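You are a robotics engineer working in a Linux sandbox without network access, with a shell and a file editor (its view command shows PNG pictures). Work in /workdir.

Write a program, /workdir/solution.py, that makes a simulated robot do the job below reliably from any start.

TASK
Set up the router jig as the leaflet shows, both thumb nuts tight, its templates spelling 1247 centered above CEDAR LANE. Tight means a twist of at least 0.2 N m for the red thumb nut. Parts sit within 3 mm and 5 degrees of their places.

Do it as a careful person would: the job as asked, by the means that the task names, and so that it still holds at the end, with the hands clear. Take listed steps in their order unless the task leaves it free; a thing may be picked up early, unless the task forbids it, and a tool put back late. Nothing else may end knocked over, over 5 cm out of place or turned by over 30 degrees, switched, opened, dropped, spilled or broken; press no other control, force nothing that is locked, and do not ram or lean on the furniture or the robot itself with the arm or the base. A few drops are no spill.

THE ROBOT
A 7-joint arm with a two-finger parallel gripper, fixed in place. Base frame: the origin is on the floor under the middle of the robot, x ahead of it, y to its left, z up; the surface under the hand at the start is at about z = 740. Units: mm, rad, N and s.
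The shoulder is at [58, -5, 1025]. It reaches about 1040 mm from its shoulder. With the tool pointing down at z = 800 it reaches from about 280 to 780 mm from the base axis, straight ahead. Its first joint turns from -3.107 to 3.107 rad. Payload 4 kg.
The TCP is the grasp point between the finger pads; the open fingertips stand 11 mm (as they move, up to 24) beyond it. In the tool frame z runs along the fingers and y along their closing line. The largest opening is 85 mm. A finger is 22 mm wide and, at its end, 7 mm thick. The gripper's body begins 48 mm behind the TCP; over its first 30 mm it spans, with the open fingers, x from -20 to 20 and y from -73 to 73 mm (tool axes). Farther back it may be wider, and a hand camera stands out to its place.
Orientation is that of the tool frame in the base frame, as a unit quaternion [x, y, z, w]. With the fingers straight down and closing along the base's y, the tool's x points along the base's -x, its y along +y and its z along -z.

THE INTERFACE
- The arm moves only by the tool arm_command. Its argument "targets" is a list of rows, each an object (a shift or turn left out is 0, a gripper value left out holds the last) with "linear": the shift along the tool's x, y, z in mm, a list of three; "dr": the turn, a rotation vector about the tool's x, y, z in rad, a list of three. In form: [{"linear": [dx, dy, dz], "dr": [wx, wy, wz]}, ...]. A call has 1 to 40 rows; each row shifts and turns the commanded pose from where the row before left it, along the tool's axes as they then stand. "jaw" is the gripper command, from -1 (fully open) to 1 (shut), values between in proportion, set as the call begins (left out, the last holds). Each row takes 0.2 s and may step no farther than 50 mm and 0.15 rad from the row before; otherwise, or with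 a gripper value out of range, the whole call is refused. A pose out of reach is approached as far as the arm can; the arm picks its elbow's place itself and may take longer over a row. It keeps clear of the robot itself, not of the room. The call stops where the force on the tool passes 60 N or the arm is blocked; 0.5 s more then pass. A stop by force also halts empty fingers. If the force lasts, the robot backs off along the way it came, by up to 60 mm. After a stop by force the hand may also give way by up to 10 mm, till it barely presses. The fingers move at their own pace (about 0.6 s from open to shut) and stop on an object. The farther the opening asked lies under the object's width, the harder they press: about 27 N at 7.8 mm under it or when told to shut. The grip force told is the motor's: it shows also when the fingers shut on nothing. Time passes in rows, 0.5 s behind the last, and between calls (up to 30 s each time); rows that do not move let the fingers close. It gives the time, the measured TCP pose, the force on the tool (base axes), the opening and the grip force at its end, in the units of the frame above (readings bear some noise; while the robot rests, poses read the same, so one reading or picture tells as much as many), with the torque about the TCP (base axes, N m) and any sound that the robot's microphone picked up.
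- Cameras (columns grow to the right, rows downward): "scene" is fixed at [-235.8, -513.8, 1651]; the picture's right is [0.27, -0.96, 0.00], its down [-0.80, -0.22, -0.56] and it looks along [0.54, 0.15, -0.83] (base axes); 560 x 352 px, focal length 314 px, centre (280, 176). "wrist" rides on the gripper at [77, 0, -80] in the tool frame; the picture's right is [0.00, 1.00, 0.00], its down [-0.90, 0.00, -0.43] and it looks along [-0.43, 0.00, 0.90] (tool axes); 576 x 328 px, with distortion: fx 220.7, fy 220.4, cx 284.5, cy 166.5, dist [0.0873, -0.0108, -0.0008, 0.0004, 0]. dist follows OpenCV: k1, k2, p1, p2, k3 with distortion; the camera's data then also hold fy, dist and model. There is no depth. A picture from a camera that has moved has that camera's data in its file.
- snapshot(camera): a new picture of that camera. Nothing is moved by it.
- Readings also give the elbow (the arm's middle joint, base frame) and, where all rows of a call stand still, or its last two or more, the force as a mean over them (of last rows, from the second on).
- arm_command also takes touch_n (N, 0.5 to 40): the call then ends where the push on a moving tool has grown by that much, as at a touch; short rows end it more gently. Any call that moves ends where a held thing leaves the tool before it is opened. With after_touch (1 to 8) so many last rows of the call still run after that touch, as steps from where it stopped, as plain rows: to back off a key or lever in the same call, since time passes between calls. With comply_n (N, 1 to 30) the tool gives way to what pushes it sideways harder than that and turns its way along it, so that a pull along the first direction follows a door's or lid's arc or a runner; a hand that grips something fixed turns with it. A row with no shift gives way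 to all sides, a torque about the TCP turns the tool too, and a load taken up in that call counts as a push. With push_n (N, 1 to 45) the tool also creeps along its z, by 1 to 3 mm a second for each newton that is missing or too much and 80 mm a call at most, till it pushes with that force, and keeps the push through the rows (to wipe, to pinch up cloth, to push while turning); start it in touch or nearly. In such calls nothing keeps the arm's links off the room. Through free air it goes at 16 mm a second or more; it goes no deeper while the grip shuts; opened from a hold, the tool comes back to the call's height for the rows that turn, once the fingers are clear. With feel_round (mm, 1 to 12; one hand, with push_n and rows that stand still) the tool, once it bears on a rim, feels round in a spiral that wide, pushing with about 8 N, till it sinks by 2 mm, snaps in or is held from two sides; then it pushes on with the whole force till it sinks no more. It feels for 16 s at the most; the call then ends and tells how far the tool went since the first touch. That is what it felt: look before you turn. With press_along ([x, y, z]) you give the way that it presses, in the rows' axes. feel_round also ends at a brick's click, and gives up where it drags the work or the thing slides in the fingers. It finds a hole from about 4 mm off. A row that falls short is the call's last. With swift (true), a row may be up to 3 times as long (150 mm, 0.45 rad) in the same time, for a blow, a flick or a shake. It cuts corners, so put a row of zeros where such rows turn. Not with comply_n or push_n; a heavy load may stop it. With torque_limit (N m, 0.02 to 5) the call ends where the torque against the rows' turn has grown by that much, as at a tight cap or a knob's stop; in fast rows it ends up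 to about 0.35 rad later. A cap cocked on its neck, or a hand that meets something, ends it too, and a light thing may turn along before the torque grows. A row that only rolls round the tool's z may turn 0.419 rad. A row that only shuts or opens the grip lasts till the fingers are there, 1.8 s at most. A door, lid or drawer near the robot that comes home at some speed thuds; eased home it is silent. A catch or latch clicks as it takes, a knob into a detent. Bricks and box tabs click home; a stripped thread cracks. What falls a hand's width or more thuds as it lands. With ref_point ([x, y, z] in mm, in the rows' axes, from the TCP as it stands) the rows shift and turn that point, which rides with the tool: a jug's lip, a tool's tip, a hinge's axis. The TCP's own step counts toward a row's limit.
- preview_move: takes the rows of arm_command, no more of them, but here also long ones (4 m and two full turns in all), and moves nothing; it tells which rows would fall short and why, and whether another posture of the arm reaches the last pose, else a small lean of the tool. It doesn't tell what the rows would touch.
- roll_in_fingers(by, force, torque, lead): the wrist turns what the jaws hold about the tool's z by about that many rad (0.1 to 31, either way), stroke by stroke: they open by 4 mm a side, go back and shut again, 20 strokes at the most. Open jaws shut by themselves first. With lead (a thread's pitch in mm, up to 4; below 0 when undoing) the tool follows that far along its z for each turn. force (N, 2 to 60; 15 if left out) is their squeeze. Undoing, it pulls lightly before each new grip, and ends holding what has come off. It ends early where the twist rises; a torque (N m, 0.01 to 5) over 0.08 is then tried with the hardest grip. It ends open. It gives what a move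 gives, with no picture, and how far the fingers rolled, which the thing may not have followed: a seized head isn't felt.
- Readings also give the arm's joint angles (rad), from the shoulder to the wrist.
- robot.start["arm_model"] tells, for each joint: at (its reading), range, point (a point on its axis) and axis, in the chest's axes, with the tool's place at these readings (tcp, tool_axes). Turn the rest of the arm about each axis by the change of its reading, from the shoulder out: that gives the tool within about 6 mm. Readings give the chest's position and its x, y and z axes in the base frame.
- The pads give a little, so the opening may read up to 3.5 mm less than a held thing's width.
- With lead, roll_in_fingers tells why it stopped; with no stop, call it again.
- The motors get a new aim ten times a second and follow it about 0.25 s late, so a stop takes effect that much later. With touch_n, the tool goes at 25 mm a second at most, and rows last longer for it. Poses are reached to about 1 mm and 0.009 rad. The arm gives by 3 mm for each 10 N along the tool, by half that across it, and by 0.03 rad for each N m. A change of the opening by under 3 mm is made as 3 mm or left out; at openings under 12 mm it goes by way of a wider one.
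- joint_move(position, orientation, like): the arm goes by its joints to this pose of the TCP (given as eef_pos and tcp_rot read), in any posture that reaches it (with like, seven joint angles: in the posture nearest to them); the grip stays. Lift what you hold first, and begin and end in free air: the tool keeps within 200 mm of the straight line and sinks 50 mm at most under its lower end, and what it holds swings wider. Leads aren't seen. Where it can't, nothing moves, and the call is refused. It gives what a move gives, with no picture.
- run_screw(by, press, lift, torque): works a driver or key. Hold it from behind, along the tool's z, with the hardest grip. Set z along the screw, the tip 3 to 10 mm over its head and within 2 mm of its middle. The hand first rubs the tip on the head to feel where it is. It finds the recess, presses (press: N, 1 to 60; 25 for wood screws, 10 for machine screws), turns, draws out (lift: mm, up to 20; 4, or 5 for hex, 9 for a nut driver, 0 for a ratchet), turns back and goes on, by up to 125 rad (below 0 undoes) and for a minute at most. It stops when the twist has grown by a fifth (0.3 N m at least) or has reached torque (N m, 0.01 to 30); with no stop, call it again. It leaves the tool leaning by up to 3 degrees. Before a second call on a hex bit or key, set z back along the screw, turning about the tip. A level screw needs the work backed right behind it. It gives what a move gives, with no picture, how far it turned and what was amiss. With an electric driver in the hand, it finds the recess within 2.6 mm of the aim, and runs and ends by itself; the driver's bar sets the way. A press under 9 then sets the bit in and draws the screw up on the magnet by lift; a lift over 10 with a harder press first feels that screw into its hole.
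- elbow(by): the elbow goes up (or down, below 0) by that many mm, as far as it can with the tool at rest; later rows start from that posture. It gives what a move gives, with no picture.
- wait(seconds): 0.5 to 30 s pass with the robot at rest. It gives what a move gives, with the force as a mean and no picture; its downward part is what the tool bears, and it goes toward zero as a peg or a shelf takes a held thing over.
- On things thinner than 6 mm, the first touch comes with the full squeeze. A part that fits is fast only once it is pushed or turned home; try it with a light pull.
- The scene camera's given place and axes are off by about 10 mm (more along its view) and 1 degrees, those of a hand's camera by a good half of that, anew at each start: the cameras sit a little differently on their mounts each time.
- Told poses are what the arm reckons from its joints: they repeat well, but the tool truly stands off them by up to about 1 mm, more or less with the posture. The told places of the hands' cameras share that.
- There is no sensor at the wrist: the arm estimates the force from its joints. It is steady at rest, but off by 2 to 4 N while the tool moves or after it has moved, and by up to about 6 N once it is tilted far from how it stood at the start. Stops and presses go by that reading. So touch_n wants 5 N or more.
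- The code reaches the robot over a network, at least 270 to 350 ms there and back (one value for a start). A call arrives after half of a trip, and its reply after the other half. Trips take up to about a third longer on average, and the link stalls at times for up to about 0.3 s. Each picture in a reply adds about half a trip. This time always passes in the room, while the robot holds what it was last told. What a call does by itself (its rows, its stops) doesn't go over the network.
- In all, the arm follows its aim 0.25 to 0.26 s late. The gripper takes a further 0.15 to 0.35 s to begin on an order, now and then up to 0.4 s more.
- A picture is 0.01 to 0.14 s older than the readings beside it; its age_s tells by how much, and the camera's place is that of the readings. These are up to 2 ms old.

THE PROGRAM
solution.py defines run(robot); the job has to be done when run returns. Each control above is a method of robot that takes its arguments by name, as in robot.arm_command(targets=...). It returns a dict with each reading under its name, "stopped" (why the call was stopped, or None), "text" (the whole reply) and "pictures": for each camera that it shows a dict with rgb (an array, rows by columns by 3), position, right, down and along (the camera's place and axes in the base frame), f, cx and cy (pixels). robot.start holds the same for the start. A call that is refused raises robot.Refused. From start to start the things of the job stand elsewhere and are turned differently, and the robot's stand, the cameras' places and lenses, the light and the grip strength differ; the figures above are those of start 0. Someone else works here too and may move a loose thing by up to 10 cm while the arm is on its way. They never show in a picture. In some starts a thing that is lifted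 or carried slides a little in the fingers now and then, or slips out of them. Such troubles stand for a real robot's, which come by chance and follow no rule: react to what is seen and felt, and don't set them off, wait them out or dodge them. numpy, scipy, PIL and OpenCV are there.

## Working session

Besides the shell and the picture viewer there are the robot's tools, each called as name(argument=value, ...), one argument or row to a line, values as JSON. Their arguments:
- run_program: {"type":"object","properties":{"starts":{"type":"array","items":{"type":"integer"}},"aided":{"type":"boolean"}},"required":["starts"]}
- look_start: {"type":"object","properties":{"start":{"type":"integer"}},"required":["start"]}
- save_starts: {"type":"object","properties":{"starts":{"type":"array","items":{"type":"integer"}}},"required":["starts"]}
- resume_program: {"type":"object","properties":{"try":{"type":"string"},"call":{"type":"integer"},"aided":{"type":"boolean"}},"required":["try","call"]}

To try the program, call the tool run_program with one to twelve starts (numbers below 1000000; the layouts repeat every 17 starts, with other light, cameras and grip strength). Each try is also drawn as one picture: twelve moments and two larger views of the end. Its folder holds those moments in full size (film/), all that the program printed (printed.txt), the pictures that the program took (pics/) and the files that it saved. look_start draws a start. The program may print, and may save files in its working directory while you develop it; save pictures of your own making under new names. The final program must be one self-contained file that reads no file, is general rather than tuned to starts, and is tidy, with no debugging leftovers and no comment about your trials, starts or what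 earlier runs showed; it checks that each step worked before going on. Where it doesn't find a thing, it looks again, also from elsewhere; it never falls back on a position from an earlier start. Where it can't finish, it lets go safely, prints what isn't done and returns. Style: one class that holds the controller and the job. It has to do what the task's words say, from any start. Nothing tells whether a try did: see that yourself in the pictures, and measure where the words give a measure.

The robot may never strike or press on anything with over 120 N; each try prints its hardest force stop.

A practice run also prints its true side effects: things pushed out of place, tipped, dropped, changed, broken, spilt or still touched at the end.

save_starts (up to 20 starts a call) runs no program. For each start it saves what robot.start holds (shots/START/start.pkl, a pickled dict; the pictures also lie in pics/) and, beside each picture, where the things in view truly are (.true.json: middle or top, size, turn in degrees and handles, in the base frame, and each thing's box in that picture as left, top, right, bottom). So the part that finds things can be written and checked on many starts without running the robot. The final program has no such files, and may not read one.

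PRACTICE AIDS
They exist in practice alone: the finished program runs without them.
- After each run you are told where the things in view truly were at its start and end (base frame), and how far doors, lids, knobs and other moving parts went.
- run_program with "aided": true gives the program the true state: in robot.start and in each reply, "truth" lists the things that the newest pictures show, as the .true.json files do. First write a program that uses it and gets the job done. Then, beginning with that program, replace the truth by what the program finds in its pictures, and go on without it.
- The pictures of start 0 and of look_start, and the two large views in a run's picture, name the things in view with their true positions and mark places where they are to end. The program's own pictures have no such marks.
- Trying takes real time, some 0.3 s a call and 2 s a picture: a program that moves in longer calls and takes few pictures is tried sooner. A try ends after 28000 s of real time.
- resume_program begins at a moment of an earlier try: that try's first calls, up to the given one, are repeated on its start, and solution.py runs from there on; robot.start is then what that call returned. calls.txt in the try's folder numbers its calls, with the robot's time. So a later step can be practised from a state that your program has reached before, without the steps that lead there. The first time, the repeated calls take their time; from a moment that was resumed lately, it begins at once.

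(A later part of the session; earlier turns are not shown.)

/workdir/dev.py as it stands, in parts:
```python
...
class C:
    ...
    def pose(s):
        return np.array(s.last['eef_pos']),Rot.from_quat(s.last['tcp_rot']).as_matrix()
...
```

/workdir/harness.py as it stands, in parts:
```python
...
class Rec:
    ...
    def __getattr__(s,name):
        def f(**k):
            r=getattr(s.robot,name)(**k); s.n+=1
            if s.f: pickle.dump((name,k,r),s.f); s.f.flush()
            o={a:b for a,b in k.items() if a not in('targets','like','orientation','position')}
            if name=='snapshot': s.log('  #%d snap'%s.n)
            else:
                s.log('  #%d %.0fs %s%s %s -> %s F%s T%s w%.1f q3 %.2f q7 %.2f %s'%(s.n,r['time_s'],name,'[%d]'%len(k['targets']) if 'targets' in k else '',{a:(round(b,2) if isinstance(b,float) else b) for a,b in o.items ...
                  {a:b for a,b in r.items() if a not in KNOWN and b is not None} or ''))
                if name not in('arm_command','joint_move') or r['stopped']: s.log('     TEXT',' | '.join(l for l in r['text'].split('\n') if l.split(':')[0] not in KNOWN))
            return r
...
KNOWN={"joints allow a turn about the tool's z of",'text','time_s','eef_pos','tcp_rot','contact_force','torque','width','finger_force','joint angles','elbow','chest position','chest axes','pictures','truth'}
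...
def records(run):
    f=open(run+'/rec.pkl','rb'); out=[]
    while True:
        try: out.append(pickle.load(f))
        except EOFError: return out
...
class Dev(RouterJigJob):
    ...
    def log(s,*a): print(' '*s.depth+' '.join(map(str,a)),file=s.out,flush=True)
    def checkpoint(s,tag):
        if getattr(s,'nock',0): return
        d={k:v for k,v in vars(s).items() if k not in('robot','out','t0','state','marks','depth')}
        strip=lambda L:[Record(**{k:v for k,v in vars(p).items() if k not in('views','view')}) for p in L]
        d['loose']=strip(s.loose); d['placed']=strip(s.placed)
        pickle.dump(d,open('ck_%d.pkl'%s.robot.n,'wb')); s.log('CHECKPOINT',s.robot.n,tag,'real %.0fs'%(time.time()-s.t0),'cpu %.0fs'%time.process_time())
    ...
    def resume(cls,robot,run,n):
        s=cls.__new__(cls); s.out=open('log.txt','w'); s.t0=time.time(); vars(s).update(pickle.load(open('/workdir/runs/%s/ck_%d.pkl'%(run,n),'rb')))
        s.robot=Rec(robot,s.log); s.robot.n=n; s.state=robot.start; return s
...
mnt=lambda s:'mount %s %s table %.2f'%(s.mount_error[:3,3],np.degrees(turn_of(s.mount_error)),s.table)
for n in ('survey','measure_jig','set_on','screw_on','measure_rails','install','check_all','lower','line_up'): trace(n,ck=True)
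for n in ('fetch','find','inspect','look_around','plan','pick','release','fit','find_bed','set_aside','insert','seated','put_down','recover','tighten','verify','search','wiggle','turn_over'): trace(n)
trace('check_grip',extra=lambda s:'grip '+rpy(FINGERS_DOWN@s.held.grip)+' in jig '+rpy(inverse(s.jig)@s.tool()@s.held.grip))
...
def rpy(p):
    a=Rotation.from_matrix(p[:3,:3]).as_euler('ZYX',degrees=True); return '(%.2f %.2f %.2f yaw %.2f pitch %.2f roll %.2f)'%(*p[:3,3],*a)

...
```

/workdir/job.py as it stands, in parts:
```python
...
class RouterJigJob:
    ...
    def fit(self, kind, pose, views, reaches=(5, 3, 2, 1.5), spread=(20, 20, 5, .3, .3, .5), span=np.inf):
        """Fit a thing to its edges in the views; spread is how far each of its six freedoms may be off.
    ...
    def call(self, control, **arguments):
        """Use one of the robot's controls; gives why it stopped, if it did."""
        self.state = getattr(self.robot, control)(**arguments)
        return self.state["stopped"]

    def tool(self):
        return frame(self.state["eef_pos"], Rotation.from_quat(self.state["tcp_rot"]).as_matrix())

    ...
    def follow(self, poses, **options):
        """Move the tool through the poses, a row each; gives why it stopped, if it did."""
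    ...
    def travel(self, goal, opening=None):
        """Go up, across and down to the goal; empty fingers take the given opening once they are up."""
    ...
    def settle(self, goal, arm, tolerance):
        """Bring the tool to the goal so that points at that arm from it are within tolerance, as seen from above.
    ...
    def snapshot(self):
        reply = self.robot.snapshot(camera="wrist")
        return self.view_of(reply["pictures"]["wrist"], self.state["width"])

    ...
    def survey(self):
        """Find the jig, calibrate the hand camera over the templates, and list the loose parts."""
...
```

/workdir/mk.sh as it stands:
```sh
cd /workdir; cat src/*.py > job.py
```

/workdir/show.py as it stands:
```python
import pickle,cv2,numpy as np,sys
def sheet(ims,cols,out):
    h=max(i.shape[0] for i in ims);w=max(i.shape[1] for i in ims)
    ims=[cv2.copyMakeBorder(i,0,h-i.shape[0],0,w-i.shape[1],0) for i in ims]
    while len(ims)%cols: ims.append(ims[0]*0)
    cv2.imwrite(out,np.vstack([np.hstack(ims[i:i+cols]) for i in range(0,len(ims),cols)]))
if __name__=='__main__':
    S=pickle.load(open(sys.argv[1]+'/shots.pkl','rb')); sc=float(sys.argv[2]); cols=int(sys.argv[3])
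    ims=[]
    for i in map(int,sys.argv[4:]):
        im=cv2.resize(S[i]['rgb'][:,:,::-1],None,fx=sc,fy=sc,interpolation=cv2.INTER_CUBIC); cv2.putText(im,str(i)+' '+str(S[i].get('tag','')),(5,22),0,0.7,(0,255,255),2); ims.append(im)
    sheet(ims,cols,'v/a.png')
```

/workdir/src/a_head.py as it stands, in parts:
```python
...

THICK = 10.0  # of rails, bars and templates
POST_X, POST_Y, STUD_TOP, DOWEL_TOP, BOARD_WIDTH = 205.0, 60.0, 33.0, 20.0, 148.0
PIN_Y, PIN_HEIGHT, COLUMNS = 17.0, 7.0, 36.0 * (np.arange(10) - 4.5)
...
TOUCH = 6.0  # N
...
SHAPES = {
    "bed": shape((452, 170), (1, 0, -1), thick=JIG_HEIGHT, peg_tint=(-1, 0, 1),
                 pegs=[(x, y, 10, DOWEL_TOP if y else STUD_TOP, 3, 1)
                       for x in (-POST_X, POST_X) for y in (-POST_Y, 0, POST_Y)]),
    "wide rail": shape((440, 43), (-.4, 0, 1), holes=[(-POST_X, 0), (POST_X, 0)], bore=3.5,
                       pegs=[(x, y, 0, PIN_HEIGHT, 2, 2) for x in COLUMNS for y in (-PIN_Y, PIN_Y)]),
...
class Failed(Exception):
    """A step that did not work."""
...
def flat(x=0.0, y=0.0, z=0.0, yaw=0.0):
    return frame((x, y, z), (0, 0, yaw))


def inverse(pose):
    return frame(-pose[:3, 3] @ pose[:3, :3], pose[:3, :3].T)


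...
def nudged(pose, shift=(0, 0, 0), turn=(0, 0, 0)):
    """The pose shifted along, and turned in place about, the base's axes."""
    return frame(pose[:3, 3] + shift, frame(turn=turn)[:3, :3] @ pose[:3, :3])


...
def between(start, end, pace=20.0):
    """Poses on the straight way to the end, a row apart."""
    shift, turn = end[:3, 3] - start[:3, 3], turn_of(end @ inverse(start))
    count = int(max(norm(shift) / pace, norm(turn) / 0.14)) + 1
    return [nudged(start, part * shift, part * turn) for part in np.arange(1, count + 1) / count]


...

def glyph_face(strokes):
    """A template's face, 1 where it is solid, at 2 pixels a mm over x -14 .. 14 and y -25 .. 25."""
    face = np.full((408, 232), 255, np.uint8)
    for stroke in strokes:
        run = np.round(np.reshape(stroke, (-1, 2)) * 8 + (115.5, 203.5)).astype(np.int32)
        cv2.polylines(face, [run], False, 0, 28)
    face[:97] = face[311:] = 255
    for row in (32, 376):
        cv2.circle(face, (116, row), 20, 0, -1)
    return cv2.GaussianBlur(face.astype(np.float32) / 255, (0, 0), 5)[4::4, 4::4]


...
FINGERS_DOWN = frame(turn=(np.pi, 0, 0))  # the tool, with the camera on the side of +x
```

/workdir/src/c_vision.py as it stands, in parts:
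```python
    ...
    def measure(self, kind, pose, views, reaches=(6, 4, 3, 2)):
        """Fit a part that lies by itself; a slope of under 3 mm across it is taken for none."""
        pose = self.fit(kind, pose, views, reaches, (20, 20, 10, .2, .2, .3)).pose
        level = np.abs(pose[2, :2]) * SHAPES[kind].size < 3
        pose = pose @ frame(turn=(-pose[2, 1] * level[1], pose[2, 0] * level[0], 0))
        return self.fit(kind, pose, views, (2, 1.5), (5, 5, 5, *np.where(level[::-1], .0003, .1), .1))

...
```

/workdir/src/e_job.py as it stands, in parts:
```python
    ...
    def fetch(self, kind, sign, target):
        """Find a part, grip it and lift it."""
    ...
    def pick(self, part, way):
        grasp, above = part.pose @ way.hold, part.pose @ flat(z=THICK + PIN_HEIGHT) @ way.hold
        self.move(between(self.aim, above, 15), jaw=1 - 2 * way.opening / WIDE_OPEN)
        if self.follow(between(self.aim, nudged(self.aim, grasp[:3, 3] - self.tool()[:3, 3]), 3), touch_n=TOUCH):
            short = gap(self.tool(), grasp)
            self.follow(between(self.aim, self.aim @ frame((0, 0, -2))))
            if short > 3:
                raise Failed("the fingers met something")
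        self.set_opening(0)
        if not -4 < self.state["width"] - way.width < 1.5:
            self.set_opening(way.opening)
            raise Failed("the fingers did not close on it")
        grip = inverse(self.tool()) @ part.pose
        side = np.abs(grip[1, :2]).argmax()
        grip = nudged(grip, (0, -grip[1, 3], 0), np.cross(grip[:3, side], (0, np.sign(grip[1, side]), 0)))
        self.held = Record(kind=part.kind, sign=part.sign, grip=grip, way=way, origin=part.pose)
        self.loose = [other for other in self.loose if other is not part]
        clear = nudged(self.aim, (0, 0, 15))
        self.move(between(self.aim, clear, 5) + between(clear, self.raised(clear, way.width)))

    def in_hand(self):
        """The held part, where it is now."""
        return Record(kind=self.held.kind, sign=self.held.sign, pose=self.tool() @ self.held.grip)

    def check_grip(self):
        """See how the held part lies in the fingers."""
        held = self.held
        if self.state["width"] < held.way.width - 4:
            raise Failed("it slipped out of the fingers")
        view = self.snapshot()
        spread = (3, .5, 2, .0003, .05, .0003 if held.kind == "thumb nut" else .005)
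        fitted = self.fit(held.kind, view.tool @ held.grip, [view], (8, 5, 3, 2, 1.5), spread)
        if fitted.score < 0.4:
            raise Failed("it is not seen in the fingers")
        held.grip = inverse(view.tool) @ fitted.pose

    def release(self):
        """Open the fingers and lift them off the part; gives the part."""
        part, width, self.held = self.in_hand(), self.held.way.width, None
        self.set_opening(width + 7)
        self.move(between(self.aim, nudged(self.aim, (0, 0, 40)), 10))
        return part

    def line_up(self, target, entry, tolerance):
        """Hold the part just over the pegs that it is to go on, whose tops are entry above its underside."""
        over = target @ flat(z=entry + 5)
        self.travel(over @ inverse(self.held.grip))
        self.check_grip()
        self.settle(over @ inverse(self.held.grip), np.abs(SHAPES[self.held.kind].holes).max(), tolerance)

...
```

```bash
cd /workdir
python3 - <<'E'
s=open('src/e_job.py').read()
s=s.replace('''        grip = inverse(self.tool()) @ part.pose
        side = np.abs(grip[1, :2]).argmax()
        grip = nudged(grip, (0, -grip[1, 3], 0), np.cross(grip[:3, side], (0, np.sign(grip[1, side]), 0)))
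''','''        grip = between_pads(inverse(self.tool()) @ part.pose, part.kind)
''')
s=s.replace('''        held.grip = inverse(view.tool) @ fitted.pose
''','''        held.grip = between_pads(inverse(view.tool) @ fitted.pose, held.kind, 0.5)
''')
old=s[s.index("    def line_up("):]
new='''    def line_up(self, target, entry):
        """Hold the part just over the pegs that it is to go on, whose tops are entry above its underside."""
        over = target @ flat(z=entry + 5)
        self.travel(over @ inverse(self.held.grip))
        self.check_grip()
        self.settle(over @ inverse(self.held.grip), np.abs(SHAPES[self.held.kind].holes).max(), 0.35)

    def lower(self, depth):
        """Go down that far, or till something is touched."""
        self.follow(between(self.aim, nudged(self.aim, (0, 0, -depth)), 2.5), touch_n=TOUCH)

    def feel_round(self, width):
        """Press down lightly and feel about for a way in."""
        self.call("arm_command", targets=[{}] * 10, push_n=10, feel_round=width,
                  press_along=(-self.tool()[2, :3]).tolist())
        self.aim = self.tool()

    def insert(self, target, entry):
        """Lower the held part onto its pegs, feeling for them where it catches."""
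        def left():
            return self.in_hand().pose[2, 3] - target[2, 3]

        self.line_up(target, entry)
        sunk = np.inf
        for _ in range(8):
            before = left()
            self.lower(before + 0.5) if sunk > 2 else self.feel_round(2)
            if left() > 2.5:
                self.check_grip()
            if left() < 2.5:
                return
            sunk = before - left()
        raise Failed("it does not go onto its pegs")

    def set_on(self, kind, sign, target, entry):
        for _ in range(3):
            try:
                self.fetch(kind, sign, target)
                break
            except Failed:
                pass
        self.insert(self.held.way.target, entry)
        part = self.release()
        self.measure(kind, part.pose, [self.snapshot()])
        part.pose = target
        self.placed.append(part)

    def work(self):
        self.survey()
        self.set_on("wide rail", None, self.jig @ flat(0, 0, RAIL_TOP), STUD_TOP)
        for y in (POST_Y, -POST_Y):
            self.set_on("narrow rail", None, self.jig @ flat(0, y, RAIL_TOP), DOWEL_TOP)
        for x in (-POST_X, POST_X):
            self.set_on("clamp bar", None, self.jig @ flat(x, 0, RAIL_TOP + THICK, np.pi / 2), STUD_TOP - THICK)
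'''
s=s.replace(old,new)
open('src/e_job.py','w').write(s)
s=open('src/a_head.py').read()
s=s.replace("THICK = 10.0  # of rails, bars and templates\n","THICK, RAIL_TOP = 10.0, 11.0  # rails, bars and templates are equally thick\n")
s=s.replace('''def glyph_face(''','''def between_pads(grip, kind, share=1.0):
    """A part's pose in the tool frame, brought by that share to where the two pads centre and square it."""
    side = grip[:3, np.abs(grip[1, :2]).argmax()]
    turn = np.cross(side, (0, np.sign(side[1]), 0))
    if kind == "thumb nut":
        turn = grip[1, 2] * np.cross((0, 1, 0), grip[:3, 2])
    return nudged(grip, (0, -share * grip[1, 3], 0), share * turn)


def glyph_face(''')
open('src/a_head.py','w').write(s)
s=open('harness.py').read()
s=s.replace("'check_all','lower','line_up')","'check_all','insert','line_up')").replace("'release','fit'","'release','lower','feel_round','fit'").replace("'set_aside','insert',","'set_aside',")
s=s.replace("{a:b for a,b in r.items() if a not in KNOWN and b is not None} or ''))","''))").replace("if l.split(':')[0] not in KNOWN))","if l.split(':')[0] not in KNOWN).replace('; the commanded pose now lies on the row\\'s line, as far along as the tool got','').replace('the force on the tool changed by as much as was asked','TOUCH'))")
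s=s.replace("if name not in('arm_command','joint_move') or r['stopped']:","if name not in('arm_command','joint_move') or r['stopped'] or 'push_n' in k or 'sound' in r['text']:")
open('harness.py','w').write(s)
E
sh mk.sh
python3 - <<'E'
from harness import *
g=FINGERS_DOWN@flat(yaw=0.7); g=nudged(g,(0,1,0),(0.05,0.1,0)); h=between_pads(g,'thumb nut'); print(g[:3,2],h[:3,2],h[:3,3])
g=FINGERS_DOWN@flat(yaw=0.05); g=nudged(g,(0,1,0),(0.05,0.1,0)); print(between_pads(g,'letter'))
E
cat > solution.py <<'E'
import sys; sys.path.insert(0,'/workdir')
from harness import *
def run(robot):
    j=Dev(robot)
    try:
        j.work()
        j.checkpoint('bars')
        j.fetch('thumb nut',None,j.jig@flat(-POST_X,0,36))
        j.line_up(j.held.way.target,STUD_TOP-21)
        j.checkpoint('hover')
        j.lower(12); j.check_grip()
        j.checkpoint('down')
        for k in range(3):
            j.call('roll_in_fingers',by=6.3,lead=1.0,torque=0.3)
            v=j.snapshot()
            f=j.fit('thumb nut',j.in_hand().pose,[v],(8,5,3,2),(1,1,5,.001,.001,.001)); j.log('NUT',rpy(inverse(j.jig)@f.pose))
    except Exception: traceback.print_exc(file=j.out); traceback.print_exc(limit=-2)
    j.checkpoint('end')
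E
cat > lg.sh <<'E'
#!/bin/sh
# lg.sh RUN [regex]: terse log
grep -E "${2:-CHECKPOINT.*(set_on|install|screw|end)|FAILED|TEXT|< check_grip|< measure|NUT|Error|< plan|> feel}" /workdir/runs/$1/log.txt | sed 's/^ *//; s/shares=/s/; s/ swell=\[[^]]*\]//; s/ target=.*//' | cut -c1-${3:-170}
E
chmod +x lg.sh
```

```text
[-0.1   0.05 -0.99] [-0.1   0.   -0.99] [0. 0. 0.]
[[ 0.99 -0.   -0.1   0.  ]
 [-0.   -1.    0.    0.  ]
 [-0.1  -0.   -0.99  0.  ]
 [ 0.    0.    0.    1.  ]]
```

run_program(
  starts=[1,6,2,16],
)

```text
start 1: the program ran to its end; ended at 171 s after 82 calls; force stops 0; side effects: none; picture: runs/017_start1/film.png
truly, at the start (base frame, mm): router jig bed middle [483.0, 78.0, 775.0], turned -90.0 degrees; narrow pin rail middle [258.0, 82.0, 764.0], turned -90.0 degrees; wide pin rail middle [309.0, 83.0, 764.0], turned -90.0 degrees; narrow pin rail middle [360.0, 83.0, 764.0], turned -90.0 degrees; clamp bar middle [554.0, 541.0, 752.0], turned -177.0 degrees; clamp bar middle [546.0, -288.0, 753.0], turned 178.0 degrees; number one template middle [390.0, 433.0, 753.0], turned -90.0 degrees; number two template middle [406.0, -222.0, 753.0], turned 97.0 degrees; number four template middle [308.0, 373.0, 753.0], turned -90.0 degrees; number seven template middle [504.0, -293.0, 753.0], turned -4.0 degrees; letter c template middle [299.0, -243.0, 753.0], turned -158.0 degrees; letter e template middle [289.0, 537.0, 751.0], turned -66.0 degrees; letter d template middle [475.0, -225.0, 753.0], turned -92.0 degrees; letter a template middle [473.0, 373.0, 753.0], turned -90.0 degrees; letter r template middle [381.0, -347.0, 753.0], turned -57.0 degrees; letter l template middle [308.0, 433.0, 753.0], turned -90.0 degrees
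truly, at the end (base frame, mm): router jig bed middle [483.0, 78.0, 775.0], turned -90.0 degrees; narrow pin rail middle [258.0, 82.0, 764.0], turned -90.0 degrees; wide pin rail middle [483.0, 79.0, 787.0], turned -90.0 degrees; narrow pin rail middle [543.0, 79.0, 787.0], turned -90.0 degrees; clamp bar middle [554.0, 541.0, 752.0], turned -177.0 degrees; clamp bar middle [546.0, -288.0, 753.0], turned 178.0 degrees; number one template middle [390.0, 433.0, 753.0], turned -90.0 degrees; number two template middle [406.0, -222.0, 753.0], turned 97.0 degrees; number four template middle [308.0, 373.0, 753.0], turned -90.0 degrees; number seven template middle [504.0, -293.0, 753.0], turned -4.0 degrees; letter c template middle [299.0, -243.0, 753.0], turned -158.0 degrees; letter e template middle [289.0, 537.0, 751.0], turned -66.0 degrees; letter d template middle [475.0, -225.0, 753.0], turned -92.0 degrees; letter a template middle [473.0, 373.0, 753.0], turned -90.0 degrees; letter r template middle [381.0, -347.0, 753.0], turned -57.0 degrees; letter l template middle [308.0, 433.0, 753.0], turned -90.0 degrees
Traceback (most recent call last):
  File "/workdir/harness.py", line 73, in f
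    try: r=getattr(RouterJigJob,name)(s,*a,**k)
           ~~~~~~~~~~~~~~~~~~~~~~~~~~^^^^^^^^^^
  File "/workdir/job.py", line 1018, in set_on
    self.insert(self.held.way.target, entry)
                ^^^^^^^^^^^^^
AttributeError: 'NoneType' object has no attribute 'way'

start 6: the program ran to its end; ended at 500 s after 233 calls; force stops 0; side effects: none; picture: runs/017_start6/film.png
truly, at the start (base frame, mm): router jig bed middle [413.0, -365.0, 775.0], turned -135.0 degrees; narrow pin rail middle [213.0, -198.0, 764.0], turned -136.0 degrees; wide pin rail middle [248.0, -234.0, 764.0], turned -136.0 degrees; narrow pin rail middle [284.0, -271.0, 764.0], turned -136.0 degrees; clamp bar middle [755.0, -112.0, 753.0], turned -74.0 degrees; clamp bar middle [190.0, -653.0, 753.0], turned 135.0 degrees; number one template middle [582.0, -40.0, 753.0], turned -135.0 degrees; number two template middle [122.0, -500.0, 753.0], turned -135.0 degrees; number four template middle [432.0, -32.0, 751.0], turned 40.0 degrees; number seven template middle [0.0, -561.0, 753.0], turned -126.0 degrees; letter c template middle [22.0, -484.0, 753.0], turned -135.0 degrees; letter e template middle [561.0, 107.0, 753.0], turned 131.0 degrees; letter d template middle [50.0, -620.0, 753.0], turned 148.0 degrees; letter a template middle [598.0, -141.0, 753.0], turned -135.0 degrees; letter r template middle [64.0, -442.0, 753.0], turned -135.0 degrees; letter l template middle [482.0, 18.0, 753.0], turned 175.0 degrees
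truly, at the end (base frame, mm): router jig bed middle [413.0, -365.0, 775.0], turned -135.0 degrees; narrow pin rail middle [371.0, -322.0, 787.0], turned -135.0 degrees; wide pin rail middle [413.0, -364.0, 787.0], turned -135.0 degrees; narrow pin rail middle [456.0, -407.0, 787.0], turned -135.0 degrees; clamp bar middle [558.0, -219.0, 794.0], turned -135.0 degrees; clamp bar middle [269.0, -510.0, 794.0], turned -135.0 degrees; number one template middle [582.0, -40.0, 753.0], turned -135.0 degrees; number two template middle [122.0, -500.0, 753.0], turned -135.0 degrees; number four template middle [432.0, -32.0, 751.0], turned 40.0 degrees; number seven template middle [0.0, -561.0, 753.0], turned -126.0 degrees; letter c template middle [22.0, -484.0, 753.0], turned -135.0 degrees; letter e template middle [561.0, 107.0, 753.0], turned 131.0 degrees; letter d template middle [50.0, -620.0, 753.0], turned 148.0 degrees; letter a template middle [598.0, -141.0, 753.0], turned -135.0 degrees; letter r template middle [64.0, -442.0, 753.0], turned -135.0 degrees; letter l template middle [482.0, 18.0, 753.0], turned 175.0 degrees

start 2: the program ran to its end; ended at 315 s after 156 calls; force stops 0; side effects: none; picture: runs/017_start2/film.png
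truly, at the start (base frame, mm): router jig bed middle [397.0, -428.0, 775.0], turned -135.0 degrees; narrow pin rail middle [365.0, -125.0, 763.0], turned 44.0 degrees; wide pin rail middle [273.0, -281.0, 764.0], turned -138.0 degrees; narrow pin rail middle [307.0, -319.0, 764.0], turned -138.0 degrees; clamp bar middle [692.0, -221.0, 753.0], turned 135.0 degrees; clamp bar middle [159.0, -782.0, 753.0], turned -162.0 degrees; number one template middle [582.0, -111.0, 753.0], turned -135.0 degrees; number two template middle [108.0, -562.0, 753.0], turned -131.0 degrees; number four template middle [482.0, -96.0, 753.0], turned -135.0 degrees; number seven template middle [77.0, -687.0, 753.0], turned 60.0 degrees; letter c template middle [7.0, -554.0, 753.0], turned -131.0 degrees; letter e template middle [594.0, 20.0, 752.0], turned -90.0 degrees; letter d template middle [142.0, -631.0, 753.0], turned 129.0 degrees; letter a template middle [598.0, -212.0, 753.0], turned -135.0 degrees; letter r template middle [46.0, -509.0, 753.0], turned -131.0 degrees; letter l template middle [524.0, -53.0, 753.0], turned -135.0 degrees
truly, at the end (base frame, mm): router jig bed middle [397.0, -428.0, 775.0], turned -135.0 degrees; narrow pin rail middle [354.0, -385.0, 787.0], turned 45.0 degrees; wide pin rail middle [396.0, -428.0, 787.0], turned -135.0 degrees; narrow pin rail middle [439.0, -470.0, 787.0], turned -135.0 degrees; clamp bar middle [542.0, -284.0, 794.0], turned 45.0 degrees; clamp bar middle [252.0, -573.0, 794.0], turned -135.0 degrees; number one template middle [582.0, -111.0, 753.0], turned -135.0 degrees; number two template middle [108.0, -562.0, 753.0], turned -131.0 degrees; number four template middle [482.0, -96.0, 753.0], turned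 -135.0 degrees; number seven template middle [77.0, -687.0, 753.0], turned 60.0 degrees; letter c template middle [7.0, -554.0, 753.0], turned -131.0 degrees; letter e template middle [594.0, 20.0, 752.0], turned -90.0 degrees; letter d template middle [142.0, -631.0, 753.0], turned 129.0 degrees; letter a template middle [598.0, -212.0, 753.0], turned -135.0 degrees; letter r template middle [46.0, -509.0, 753.0], turned -131.0 degrees; letter l template middle [524.0, -53.0, 753.0], turned -135.0 degrees

start 16: the program ran to its end; ended at 316 s after 159 calls; force stops 0; side effects: none; picture: runs/017_start16/film.png
truly, at the start (base frame, mm): router jig bed middle [538.0, -357.0, 775.0], turned -135.0 degrees; narrow pin rail middle [372.0, -191.0, 764.0], turned -135.0 degrees; wide pin rail middle [408.0, -227.0, 764.0], turned -135.0 degrees; narrow pin rail middle [510.0, -217.0, 762.0], turned -136.0 degrees; clamp bar middle [834.0, -151.0, 753.0], turned 135.0 degrees; clamp bar middle [369.0, -671.0, 749.0], turned 135.0 degrees; number one template middle [723.0, -40.0, 753.0], turned -135.0 degrees; number two template middle [264.0, -504.0, 753.0], turned -137.0 degrees; number four template middle [597.0, -44.0, 753.0], turned 46.0 degrees; number seven template middle [175.0, -609.0, 753.0], turned -138.0 degrees; letter c template middle [164.0, -486.0, 753.0], turned -137.0 degrees; letter e template middle [744.0, 89.0, 750.0], turned -148.0 degrees; letter d template middle [314.0, -586.0, 753.0], turned -64.0 degrees; letter a template middle [740.0, -142.0, 753.0], turned -135.0 degrees; letter r template middle [207.0, -445.0, 753.0], turned -137.0 degrees; letter l template middle [650.0, 69.0, 753.0], turned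 -117.0 degrees
truly, at the end (base frame, mm): router jig bed middle [538.0, -357.0, 775.0], turned -135.0 degrees; narrow pin rail middle [496.0, -315.0, 787.0], turned -135.0 degrees; wide pin rail middle [538.0, -357.0, 787.0], turned -135.0 degrees; narrow pin rail middle [581.0, -399.0, 787.0], turned -135.0 degrees; clamp bar middle [684.0, -212.0, 794.0], turned 45.0 degrees; clamp bar middle [369.0, -671.0, 749.0], turned 135.0 degrees; number one template middle [723.0, -40.0, 753.0], turned -135.0 degrees; number two template middle [264.0, -504.0, 753.0], turned -137.0 degrees; number four template middle [597.0, -44.0, 753.0], turned 46.0 degrees; number seven template middle [175.0, -609.0, 753.0], turned -138.0 degrees; letter c template middle [164.0, -486.0, 753.0], turned -137.0 degrees; letter e template middle [744.0, 89.0, 750.0], turned -148.0 degrees; letter d template middle [314.0, -586.0, 753.0], turned -64.0 degrees; letter a template middle [740.0, -142.0, 753.0], turned -135.0 degrees; letter r template middle [207.0, -445.0, 753.0], turned -137.0 degrees; letter l template middle [650.0, 69.0, 753.0], turned -117.0 degrees
Traceback (most recent call last):
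  File "/workdir/harness.py", line 73, in f
    try: r=getattr(RouterJigJob,name)(s,*a,**k)
           ~~~~~~~~~~~~~~~~~~~~~~~~~~^^^^^^^^^^
  File "/workdir/job.py", line 1018, in set_on
    self.insert(self.held.way.target, entry)
                ^^^^^^^^^^^^^
AttributeError: 'NoneType' object has no attribute 'way'
```

```bash
cd /workdir; for s in 1 16; do echo == $s; ./lg.sh 017_start$s "FAILED|TEXT|> feel|CHECKPOINT.*(set_on|end)|< find" 150; done; echo == 2;  ./lg.sh 017_start2 "FAILED|TEXT|> feel|CHECKPOINT.*(set_on|end)" 150 | head -n -4; sed -n '/bars/,$p' runs/017_start2/log.txt | grep -v "^ *> " | cut -c1-250
```

```text
== 1
< find_bed  [1.12, (520.00 70.00 778.00 y-90.00 t0.00)] 
< find_bed  [1.04, (480.00 60.00 778.00 y-90.00 t0.00)] 
< find_bed  [1.10, (480.00 80.00 778.00 y-90.00 t0.00)] 
CHECKPOINT 40 set_on [wide rail, None] real 89s cpu 11s
< find  <wide rail (309.36 82.97 767.79 y-89.64 t1.41) score=2.70> 
CHECKPOINT 60 set_on [narrow rail, None] real 117s cpu 11s
< find  <narrow rail (360.31 83.48 767.91 y-89.67 t1.89) score=2.82> 
CHECKPOINT 82 set_on [narrow rail, None] real 155s cpu 11s
< find  <narrow rail (258.49 82.75 767.51 y-89.70 t3.29) score=2.60> 
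FAILED in plan : the arm does not reach it
FAILED in fetch : the arm does not reach it
< find  <narrow rail (258.49 82.75 767.51 y-89.70 t3.29) score=2.60> 
FAILED in plan : the arm does not reach it
FAILED in fetch : the arm does not reach it
< find  <narrow rail (258.49 82.75 767.51 y-89.70 t3.29) score=2.60> 
FAILED in plan : the arm does not reach it
FAILED in fetch : the arm does not reach it
CHECKPOINT 82 end real 155s cpu 11s
== 16
< find_bed  [1.49, (530.00 -365.00 778.00 y-135.00 t0.00)] 
< find_bed  [1.15, (535.00 -360.00 778.00 y-135.00 t0.00)] 
< find_bed  [1.16, (535.00 -355.00 778.00 y-135.00 t0.00)] 
CHECKPOINT 40 set_on [wide rail, None] real 89s cpu 11s
< find  <wide rail (407.86 -227.09 766.90 y-134.95 t0.87) score=2.62> 
CHECKPOINT 70 set_on [narrow rail, None] real 132s cpu 11s
< find  <narrow rail (511.05 -216.14 763.76 y-136.01 t11.34) score=2.57> 
CHECKPOINT 100 set_on [narrow rail, None] real 175s cpu 12s
< find  <narrow rail (371.82 -191.03 766.53 y-135.08 t3.28) score=2.52> 
CHECKPOINT 121 set_on [clamp bar, None] real 199s cpu 12s
< find  <clamp bar (834.66 -150.77 756.78 y45.15 t3.57) score=1.94> 
CHECKPOINT 138 set_on [clamp bar, None] real 224s cpu 13s
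< find  <clamp bar (372.74 -671.28 751.74 y45.24 t20.25) score=1.98> 
FAILED in plan : the arm does not reach it
FAILED in fetch : the arm does not reach it
< find  <clamp bar (372.74 -671.28 751.74 y45.24 t20.25) score=1.98> 
FAILED in plan : the arm does not reach it
FAILED in fetch : the arm does not reach it
< find  <clamp bar (372.74 -671.28 751.74 y45.24 t20.25) score=1.98> 
FAILED in plan : the arm does not reach it
FAILED in fetch : the arm does not reach it
CHECKPOINT 159 end real 252s cpu 21s
== 2
CHECKPOINT 41 set_on [wide rail, None] real 83s cpu 9s
CHECKPOINT 59 set_on [narrow rail, None] real 106s cpu 9s
CHECKPOINT 79 set_on [narrow rail, None] real 136s cpu 10s
CHECKPOINT 101 set_on [clamp bar, None] real 170s cpu 10s
CHECKPOINT 118 set_on [clamp bar, None] real 191s cpu 10s
TEXT stopped in row 5: TOUCH
CHECKPOINT 133 bars real 211s cpu 11s
 < find  <thumb nut (693.78 -92.17 762.22 y0.01 t1.44) score=0.92> 
 < plan  <hold=(0.00 0.00 15.25 y0.00 t0.00) opening=33.00 room=15.20 cost=0.00 target=(541.81 -282.81 814.83 y-15.00 t0.03)> 
    #134 262s joint_move  -> [606.3, -92.0, 852.9] F[-0.6, -2.8, -1.0] T[0.41, -0.13, 0.26] w30.9 q3 -0.01 q7 0.23 
    #135 263s arm_command[1] {'jaw': -1.0} -> [606.3, -92.1, 839.5] F[-0.5, -3.0, 0.1] T[0.48, -0.04, 0.34] w85.3 q3 -0.01 q7 0.23 
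    #136 snap
    #137 265s arm_command[1]  -> [605.6, -92.1, 851.3] F[-0.6, -2.1, -1.1] T[0.39, -0.16, 0.24] w85.3 q3 -0.01 q7 0.23 
    #138 267s arm_command[6] {'jaw': 0.22} -> [694.5, -93.4, 817.5] F[-0.8, -0.8, -1.0] T[0.04, -0.13, 0.1] w32.3 q3 0.03 q7 0.18 
    #139 snap
  < note   th(-445,-28,-19,t1) 5(-355,-10,-19,t0) 1(-355,-93,-19,t1) 7(409,-42,-19,t1) C(365,-185,-17,t1) N(-415,-93,-20,t1) L(-355,-174,-19,t1) A(359,-104,-19,t3) E(424,-181,-19,t1) th(311,46,-18,t1) R(305,-190,-19,t0) D(323,-36,-19,t1) 2(299,-109,-
  < measure  <(694.57 -93.39 764.12 y0.00 t0.00) score=0.65 shares=[0.   1.   0.82] swell=[ 0.    0.22 -0.2 ]> 
 < inspect  <thumb nut (694.57 -93.39 764.12 y0.00 t0.00)> 
 < plan  <hold=(0.00 0.00 15.25 y0.00 t0.00) opening=33.00 room=17.76 cost=0.00 target=(541.81 -282.81 814.83 y-15.00 t0.03)> 
    #140 269s arm_command[2] {'jaw': 0.22} -> [694.6, -93.3, 796.2] F[-0.3, -2.7, 1.1] T[0.46, -0.12, 0.07] w32.3 q3 0.04 q7 0.16 
    #141 271s arm_command[6] {'touch_n': 6.0} -> [694.7, -93.5, 779.3] F[-1.5, -1.3, -1.0] T[0.31, -0.2, 0.06] w32.3 q3 0.04 q7 0.16 
    #142 273s arm_command[1] {'jaw': 1.0} -> [694.7, -93.5, 779.5] F[-1.5, -1.2, -0.7] T[0.28, -0.19, 0.05] w25.5 q3 0.04 q7 0.16 
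    #143 275s arm_command[8]  -> [694.7, -93.9, 856.5] F[0.1, -2.5, -1.3] T[0.45, -0.01, 0.11] w25.5 q3 0.04 q7 0.16 
CHECKPOINT 143 line_up [(541.81 -282.81 814.83 y-15.00 t0.03), 12.00] real 221s cpu 11s
   #144 278s arm_command[9]  -> [541.5, -283.4, 847.5] F[-0.3, -1.3, -0.4] T[0.29, 0.06, -0.01] w25.5 q3 0.08 q7 0.32 
    #145 snap
  < fit thumb nut <(539.56 -282.75 829.91 y-15.00 t0.85) score=0.87 shares=[0.   1.   0.87] swell=[ 0.   -0.1  -0.25]> 
 < check_grip   grip (-2.06 -0.05 -17.19 yaw 0.23 pitch 0.83 roll 0.00) in jig (-203.29 -1.65 51.49 yaw 119.95 pitch 1.09 roll 0.06)
    #146 280s arm_command[3]  -> [543.0, -283.5, 848.7] F[-0.8, -1.9, -0.1] T[0.31, -0.01, 0.07] w25.5 q3 0.08 q7 0.32 
    #147 281s arm_command[5]  -> [544.2, -283.1, 849.2] F[-0.8, -1.5, -1.1] T[0.18, -0.04, 0.07] w25.5 q3 0.08 q7 0.32 
    #148 283s arm_command[5]  -> [543.7, -283.1, 849.3] F[-0.6, -1.4, -1.4] T[0.36, -0.04, 0.09] w25.5 q3 0.08 q7 0.32 
 < settle   (543.70 -283.10 849.30 y-15.29 t0.72)
CHECKPOINT 148 hover real 227s cpu 11s
   #149 285s arm_command[5] {'touch_n': 6.0} -> [543.5, -283.1, 841.9] F[-0.4, -1.6, -0.7] T[0.33, 0.04, 0.09] w25.5 q3 0.08 q7 0.32 
      TEXT stopped in row 5: TOUCH
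   #150 snap
 < fit thumb nut <(541.21 -282.77 823.30 y-15.03 t2.72) score=0.97 shares=[0.   1.   0.97] swell=[ 0.   -0.13 -0.13]> 
< check_grip   grip (-2.87 -0.10 -18.31 yaw 0.23 pitch 3.56 roll 0.01) in jig (-204.56 -0.87 44.73 yaw 119.95 pitch 3.00 roll -0.06)
CHECKPOINT 150 down real 230s cpu 11s
  #151 309s roll_in_fingers {'by': 6.3, 'lead': 1.0, 'torque': 0.3} -> [544.2, -282.5, 839.9] F[0.0, -2.1, -1.2] T[0.36, -0.05, 0.15] w0.0 q3 0.20 q7 -0.14 
     TEXT mean force: [-0.03, -2.08, -1.32] | fingers rolled: 3.665 | strokes: 2 | stopped: the grip shut on nothing
  #152 snap
< fit thumb nut <(542.38 -280.65 821.55 y-45.03 t2.74) score=0.00 shares=[0. 0. 0.]> 
NUT (-206.93 -1.13 42.72 yaw 89.97 pitch 2.72 roll 0.33)
  #153 312s roll_in_fingers {'by': 6.3, 'lead': 1.0, 'torque': 0.3} -> [544.2, -282.4, 839.9] F[0.0, -2.0, -1.4] T[0.35, -0.04, 0.17] w0.0 q3 0.20 q7 -0.14 
     TEXT mean force: [-0.04, -2.09, -1.32] | fingers rolled: 0.0 | strokes: 0 | stopped: the jaws are shut, and hold nothing
  #154 snap
< fit thumb nut <(542.38 -280.55 821.55 y-45.03 t2.74) score=0.00 shares=[0. 0. 0.]> 
NUT (-207.00 -1.20 42.72 yaw 89.97 pitch 2.72 roll 0.33)
  #155 314s roll_in_fingers {'by': 6.3, 'lead': 1.0, 'torque': 0.3} -> [544.2, -282.5, 839.9] F[-0.1, -2.2, -1.4] T[0.37, -0.06, 0.15] w0.0 q3 0.20 q7 -0.14 
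     TEXT mean force: [-0.02, -2.1, -1.32] | fingers rolled: 0.0 | strokes: 0 | stopped: the jaws are shut, and hold nothing
  #156 snap
< fit thumb nut <(542.38 -280.65 821.55 y-45.03 t2.74) score=0.00 shares=[0. 0. 0.]> 
NUT (-206.93 -1.13 42.72 yaw 89.97 pitch 2.72 roll 0.33)
CHECKPOINT 156 end real 251s cpu 11s
```

```bash
cd /workdir; ./lg.sh 017_start6 "FAILED|TEXT|> feel|CHECKPOINT.*(set_on|end|bars)|< find|NUT" 250; sed -n '/bars/,$p' runs/017_start6/log.txt | grep "< note" | tail -1 | cut -c1-500;  sed -n '/hover/,$p' runs/017_start6/log.txt | grep "#" | cut -c1-200
```

```text
< find_bed  [1.18, (420.00 -355.00 778.00 y-135.00 t0.00)] 
< find_bed  [1.01, (415.00 -360.00 778.00 y-135.00 t0.00)] 
< find_bed  [1.03, (410.00 -365.00 778.00 y-135.00 t0.00)] 
CHECKPOINT 40 set_on [wide rail, None] real 85s cpu 10s
< find  <wide rail (248.50 -234.07 766.81 y-135.81 t2.26) score=2.67> 
TEXT stopped in row 15: TOUCH
CHECKPOINT 71 set_on [narrow rail, None] real 132s cpu 10s
< find  <narrow rail (284.09 -270.69 767.02 y-135.79 t2.24) score=2.76> 
TEXT stopped in row 10: TOUCH
TEXT stopped in row 2: TOUCH
CHECKPOINT 94 set_on [narrow rail, None] real 166s cpu 11s
< find  <narrow rail (213.14 -197.71 766.92 y-135.83 t3.52) score=2.61> 
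CHECKPOINT 117 set_on [clamp bar, None] real 194s cpu 11s
< find  <clamp bar (755.37 -111.11 756.47 y15.90 t3.14) score=1.69> 
CHECKPOINT 139 set_on [clamp bar, None] real 222s cpu 11s
< find  <clamp bar (191.50 -653.10 756.77 y45.28 t2.24) score=2.00> 
FAILED in inspect : it is no longer where it was
FAILED in fetch : it is no longer where it was
< find  <clamp bar (191.39 -652.02 756.15 y45.06 t1.79) score=1.67> 
FAILED in inspect : it is no longer where it was
FAILED in fetch : it is no longer where it was
< find  <clamp bar (191.34 -652.28 756.66 y45.10 t0.79) score=1.67> 
CHECKPOINT 190 bars real 292s cpu 23s
< find  <thumb nut (151.37 -624.46 766.50 y-0.09 t4.81) score=1.00> 
TEXT stopped in row 5: TOUCH
TEXT mean force: [1.15, 0.42, -1.45] | fingers rolled: 6.301 | strokes: 3
NUT (-204.66 -0.09 41.02 yaw -1.04 pitch 0.63 roll 0.72)
TEXT mean force: [-0.16, 0.87, -0.8] | fingers rolled: 6.301 | strokes: 3
NUT (-204.87 0.09 40.09 yaw -2.19 pitch 0.42 roll 0.45)
TEXT mean force: [0.68, 0.13, -2.38] | fingers rolled: 6.301 | strokes: 3
NUT (-204.77 0.49 38.55 yaw -3.11 pitch 0.26 roll 0.43)
CHECKPOINT 233 end real 415s cpu 30s
  < note   A(354,-76,-20,t0) th(369,-2,-14,t1) 2(300,-112,-22,t1) D(437,-78,-21,t0) 7(430,-153,-19,t1) C(361,-190,-17,t1) R(301,-190,-17,t1) E(439,-246,-24,t14) 4(-247,-221,-21,t20) L(-318,-219,-16,t1) 1(-350,-108,-20,t0) M(-290,-108,-21,t1) N(-410,-108,-21,t1) E(-437,-226,-18,t1) A(-289,-26,-19,t2) 5(-349,-25,-21,t1)
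   #226 411s arm_command[5] {'touch_n': 6.0} -> [556.5, -218.3, 834.9] F[0.5, 0.5, 0.3] T[-0.05, 0.04, 0.09] w25.5 q3 0.01 q7 0.17 
   #227 snap
  #228 434s roll_in_fingers {'by': 6.3, 'lead': 1.0, 'torque': 0.3} -> [557.0, -218.7, 833.8] F[1.2, 0.4, -1.5] T[-0.19, 0.12, 0.08] w38.5 q3 0.82 q7 -2.49 
  #229 snap
  #230 467s roll_in_fingers {'by': 6.3, 'lead': 1.0, 'torque': 0.3} -> [557.6, -218.5, 833.1] F[0.0, 0.8, -0.9] T[-0.27, -0.07, 0.02] w38.5 q3 0.83 q7 -2.51 
  #231 snap
  #232 499s roll_in_fingers {'by': 6.3, 'lead': 1.0, 'torque': 0.3} -> [557.9, -218.5, 831.7] F[0.9, 0.3, -2.3] T[-0.12, 0.21, -0.08] w38.5 q3 0.84 q7 -2.52 
  #233 snap
```

```bash
cd /workdir; sed -n '/CHECKPOINT 190 bars/,$p' runs/017_start6/log.txt | grep "measure  \|check_grip  \|settle  \|< plan\|< fit" | cut -c1-200; cat >> show.py <<'E'
def crops(items,cols,size=(120,120),zoom=4,out='v/a.png'):
    """items: (run, call, centre px or None)"""
    from harness import records
    ims=[]; C={}
    for run,n,px in items:
        if run not in C: C[run]=(records('/workdir/runs/'+run),int(open('/workdir/runs/%s/log.txt'%run).read().split('#')[1].split()[0])-1)
        R,first=C[run]; im=np.ascontiguousarray(np.array(R[n-first][2]['pictures']['wrist']['rgb'])[:,:,::-1])
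        if px is not None: im=cv2.getRectSubPix(im,size,tuple(map(float,px)))
        im=cv2.resize(im,None,fx=zoom,fy=zoom,interpolation=cv2.INTER_CUBIC); cv2.putText(im,'%s %d'%(run[9:],n),(5,22),0,0.7,(0,255,255),2); ims.append(im)
    sheet(ims,cols,out)
E
grep -n "snap" runs/017_start6/log.txt | tail -8 | tr '\n' ' '; python3 -c "
from show import *
c=(284,215)
crops([('017_start2',139,(284,150)),('017_start2',145,c),('017_start2',150,c),('017_start2',152,c)]+[('017_start6',n,c) for n in (227,229,231,233)],4,(110,130),4)"
```

```text
 < plan  <hold=(0.00 0.00 15.25 y-60.00 t0.00) opening=33.00 room=18.41 cost=0.00 target=(557.31 -218.42 814.93 y45.30 t0.03)> 
  < measure  <(151.30 -624.10 763.84 y-0.02 t0.00) score=0.88 shares=[0.   1.   0.93] swell=[ 0.   -0.24  0.04]> 
 < plan  <hold=(0.00 0.00 15.25 y-60.00 t0.00) opening=33.00 room=17.89 cost=0.00 target=(557.31 -218.42 814.93 y45.30 t0.03)> 
  < fit thumb nut <(557.18 -218.47 832.25 y45.34 t0.48) score=0.79 shares=[0.   1.   0.79] swell=[ 0.   -0.28 -0.12]> 
 < check_grip   grip (0.97 0.06 -14.50 yaw 60.24 pitch 0.31 roll 0.10) in jig (-204.97 0.08 53.37 yaw -179.99 pitch 0.28 roll 0.10)
 < settle   (556.40 -218.30 846.80 y-14.93 t0.00)
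 < fit thumb nut <(557.36 -218.75 820.74 y45.33 t1.12) score=0.79 shares=[0.   1.   0.79] swell=[ 0.   -0.28 -0.18]> 
< check_grip   grip (0.82 0.09 -14.71 yaw 60.24 pitch 0.73 roll 0.33) in jig (-205.00 0.01 41.26 yaw -179.99 pitch 0.70 roll 0.33)
< fit thumb nut <(557.01 -218.59 819.95 y-135.74 t0.94) score=0.88 shares=[0.   1.   0.88] swell=[ 0.   -0.21 -0.29]> 
< fit thumb nut <(557.28 -218.57 819.02 y-136.89 t0.60) score=0.80 shares=[0.  1.  0.8] swell=[ 0.   -0.2  -0.22]> 
< fit thumb nut <(557.50 -218.93 817.48 y-137.82 t0.49) score=0.85 shares=[0.   1.   0.85] swell=[ 0.   -0.25 -0.26]> 
465:    #213 snap 473:    #215 snap 476:    #218 snap 494:    #225 snap 504:   #227 snap 510:  #229 snap 515:  #231 snap 520:  #233 snap 
```

View /workdir/v/a.png

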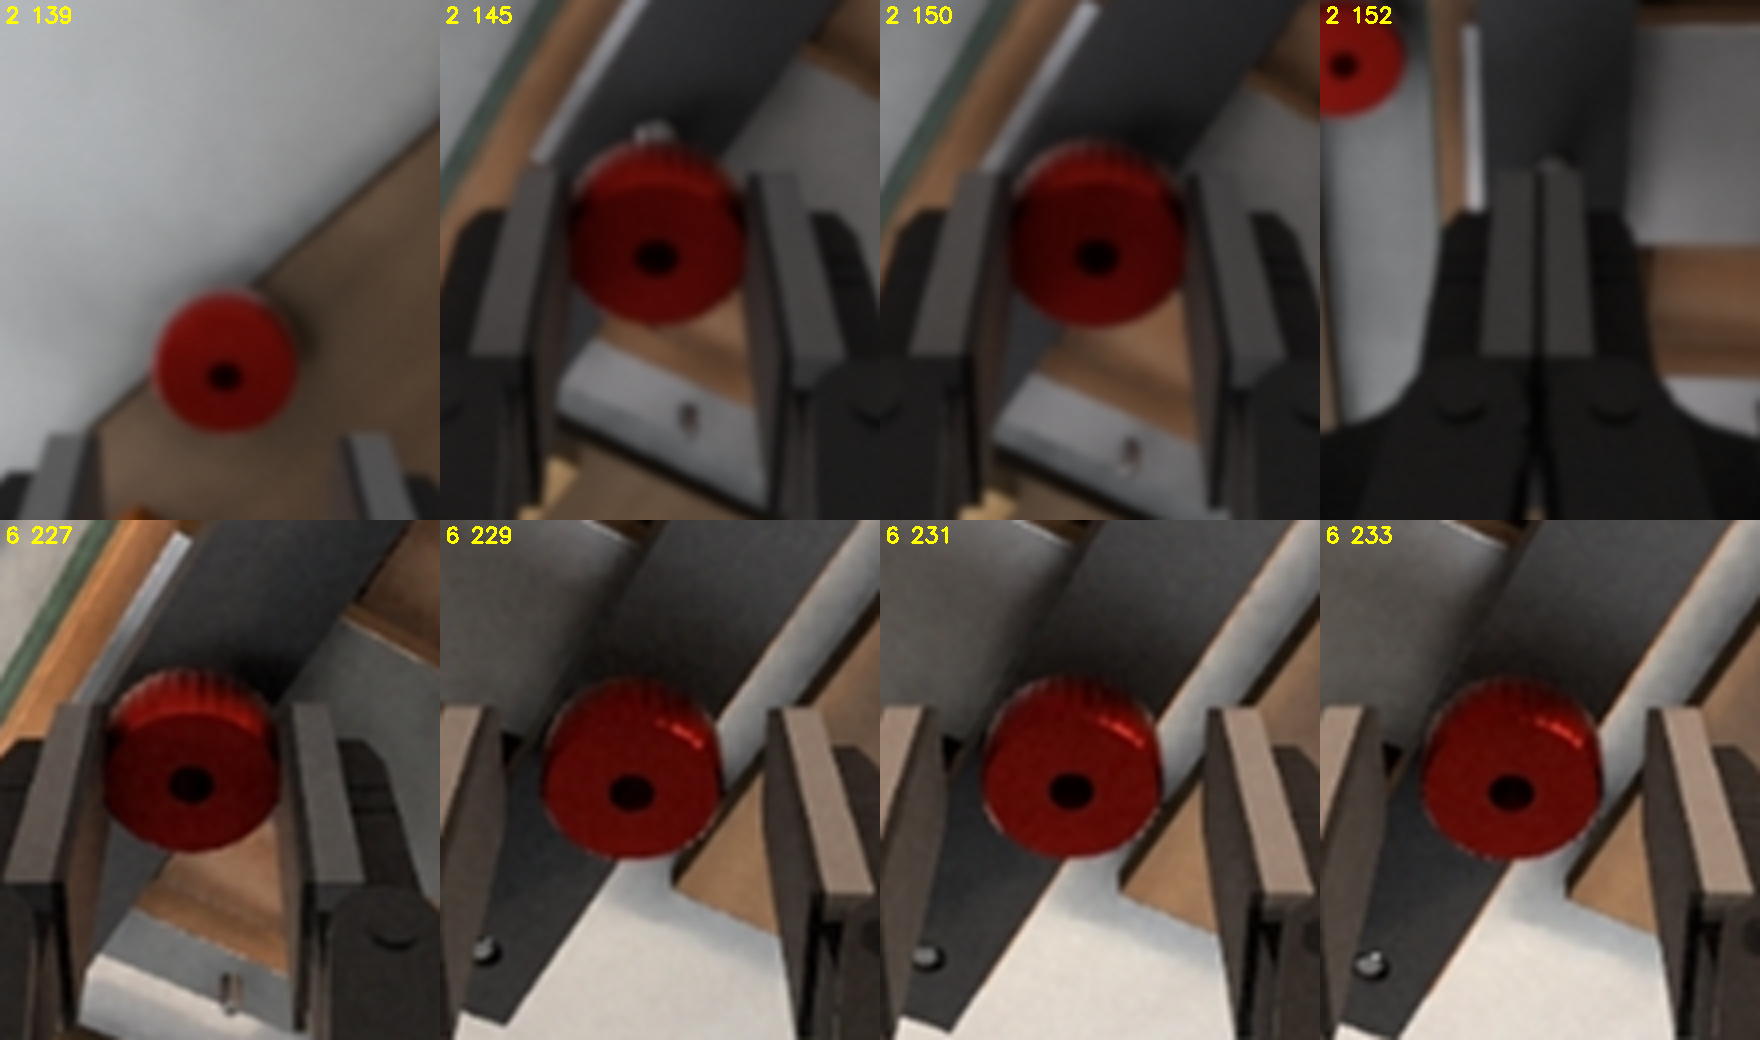

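```bash
cd /workdir
cat > solution.py <<'E'
import sys; sys.path.insert(0,'/workdir')
from harness import *
def run(robot):
    j=Dev.resume(robot,'017_start6',227)
    def nut():
        v=j.snapshot()
        f=j.fit('thumb nut',j.jig@flat(-205,0,(inverse(j.jig)@j.in_hand().pose)[2,3]),[v],(8,5,3,2),(.01,.01,5,.001,.001,.001)); j.log('NUT',rpy(inverse(j.jig)@f.pose),f.shares)
    try:
        nut()
        j.lower(4); nut()
        j.call('arm_command',targets=[{}]*5,push_n=8); nut()
        for k in range(3):
            s=j.call('roll_in_fingers',by=31,lead=1.0,torque=0.4); nut()
            if s: break
        j.checkpoint('tight')
        j.call('roll_in_fingers',by=2,lead=1.0,torque=0.4); nut()
    except Exception: traceback.print_exc(file=j.out); traceback.print_exc(limit=-2)
E
```

```text
(no output)
```

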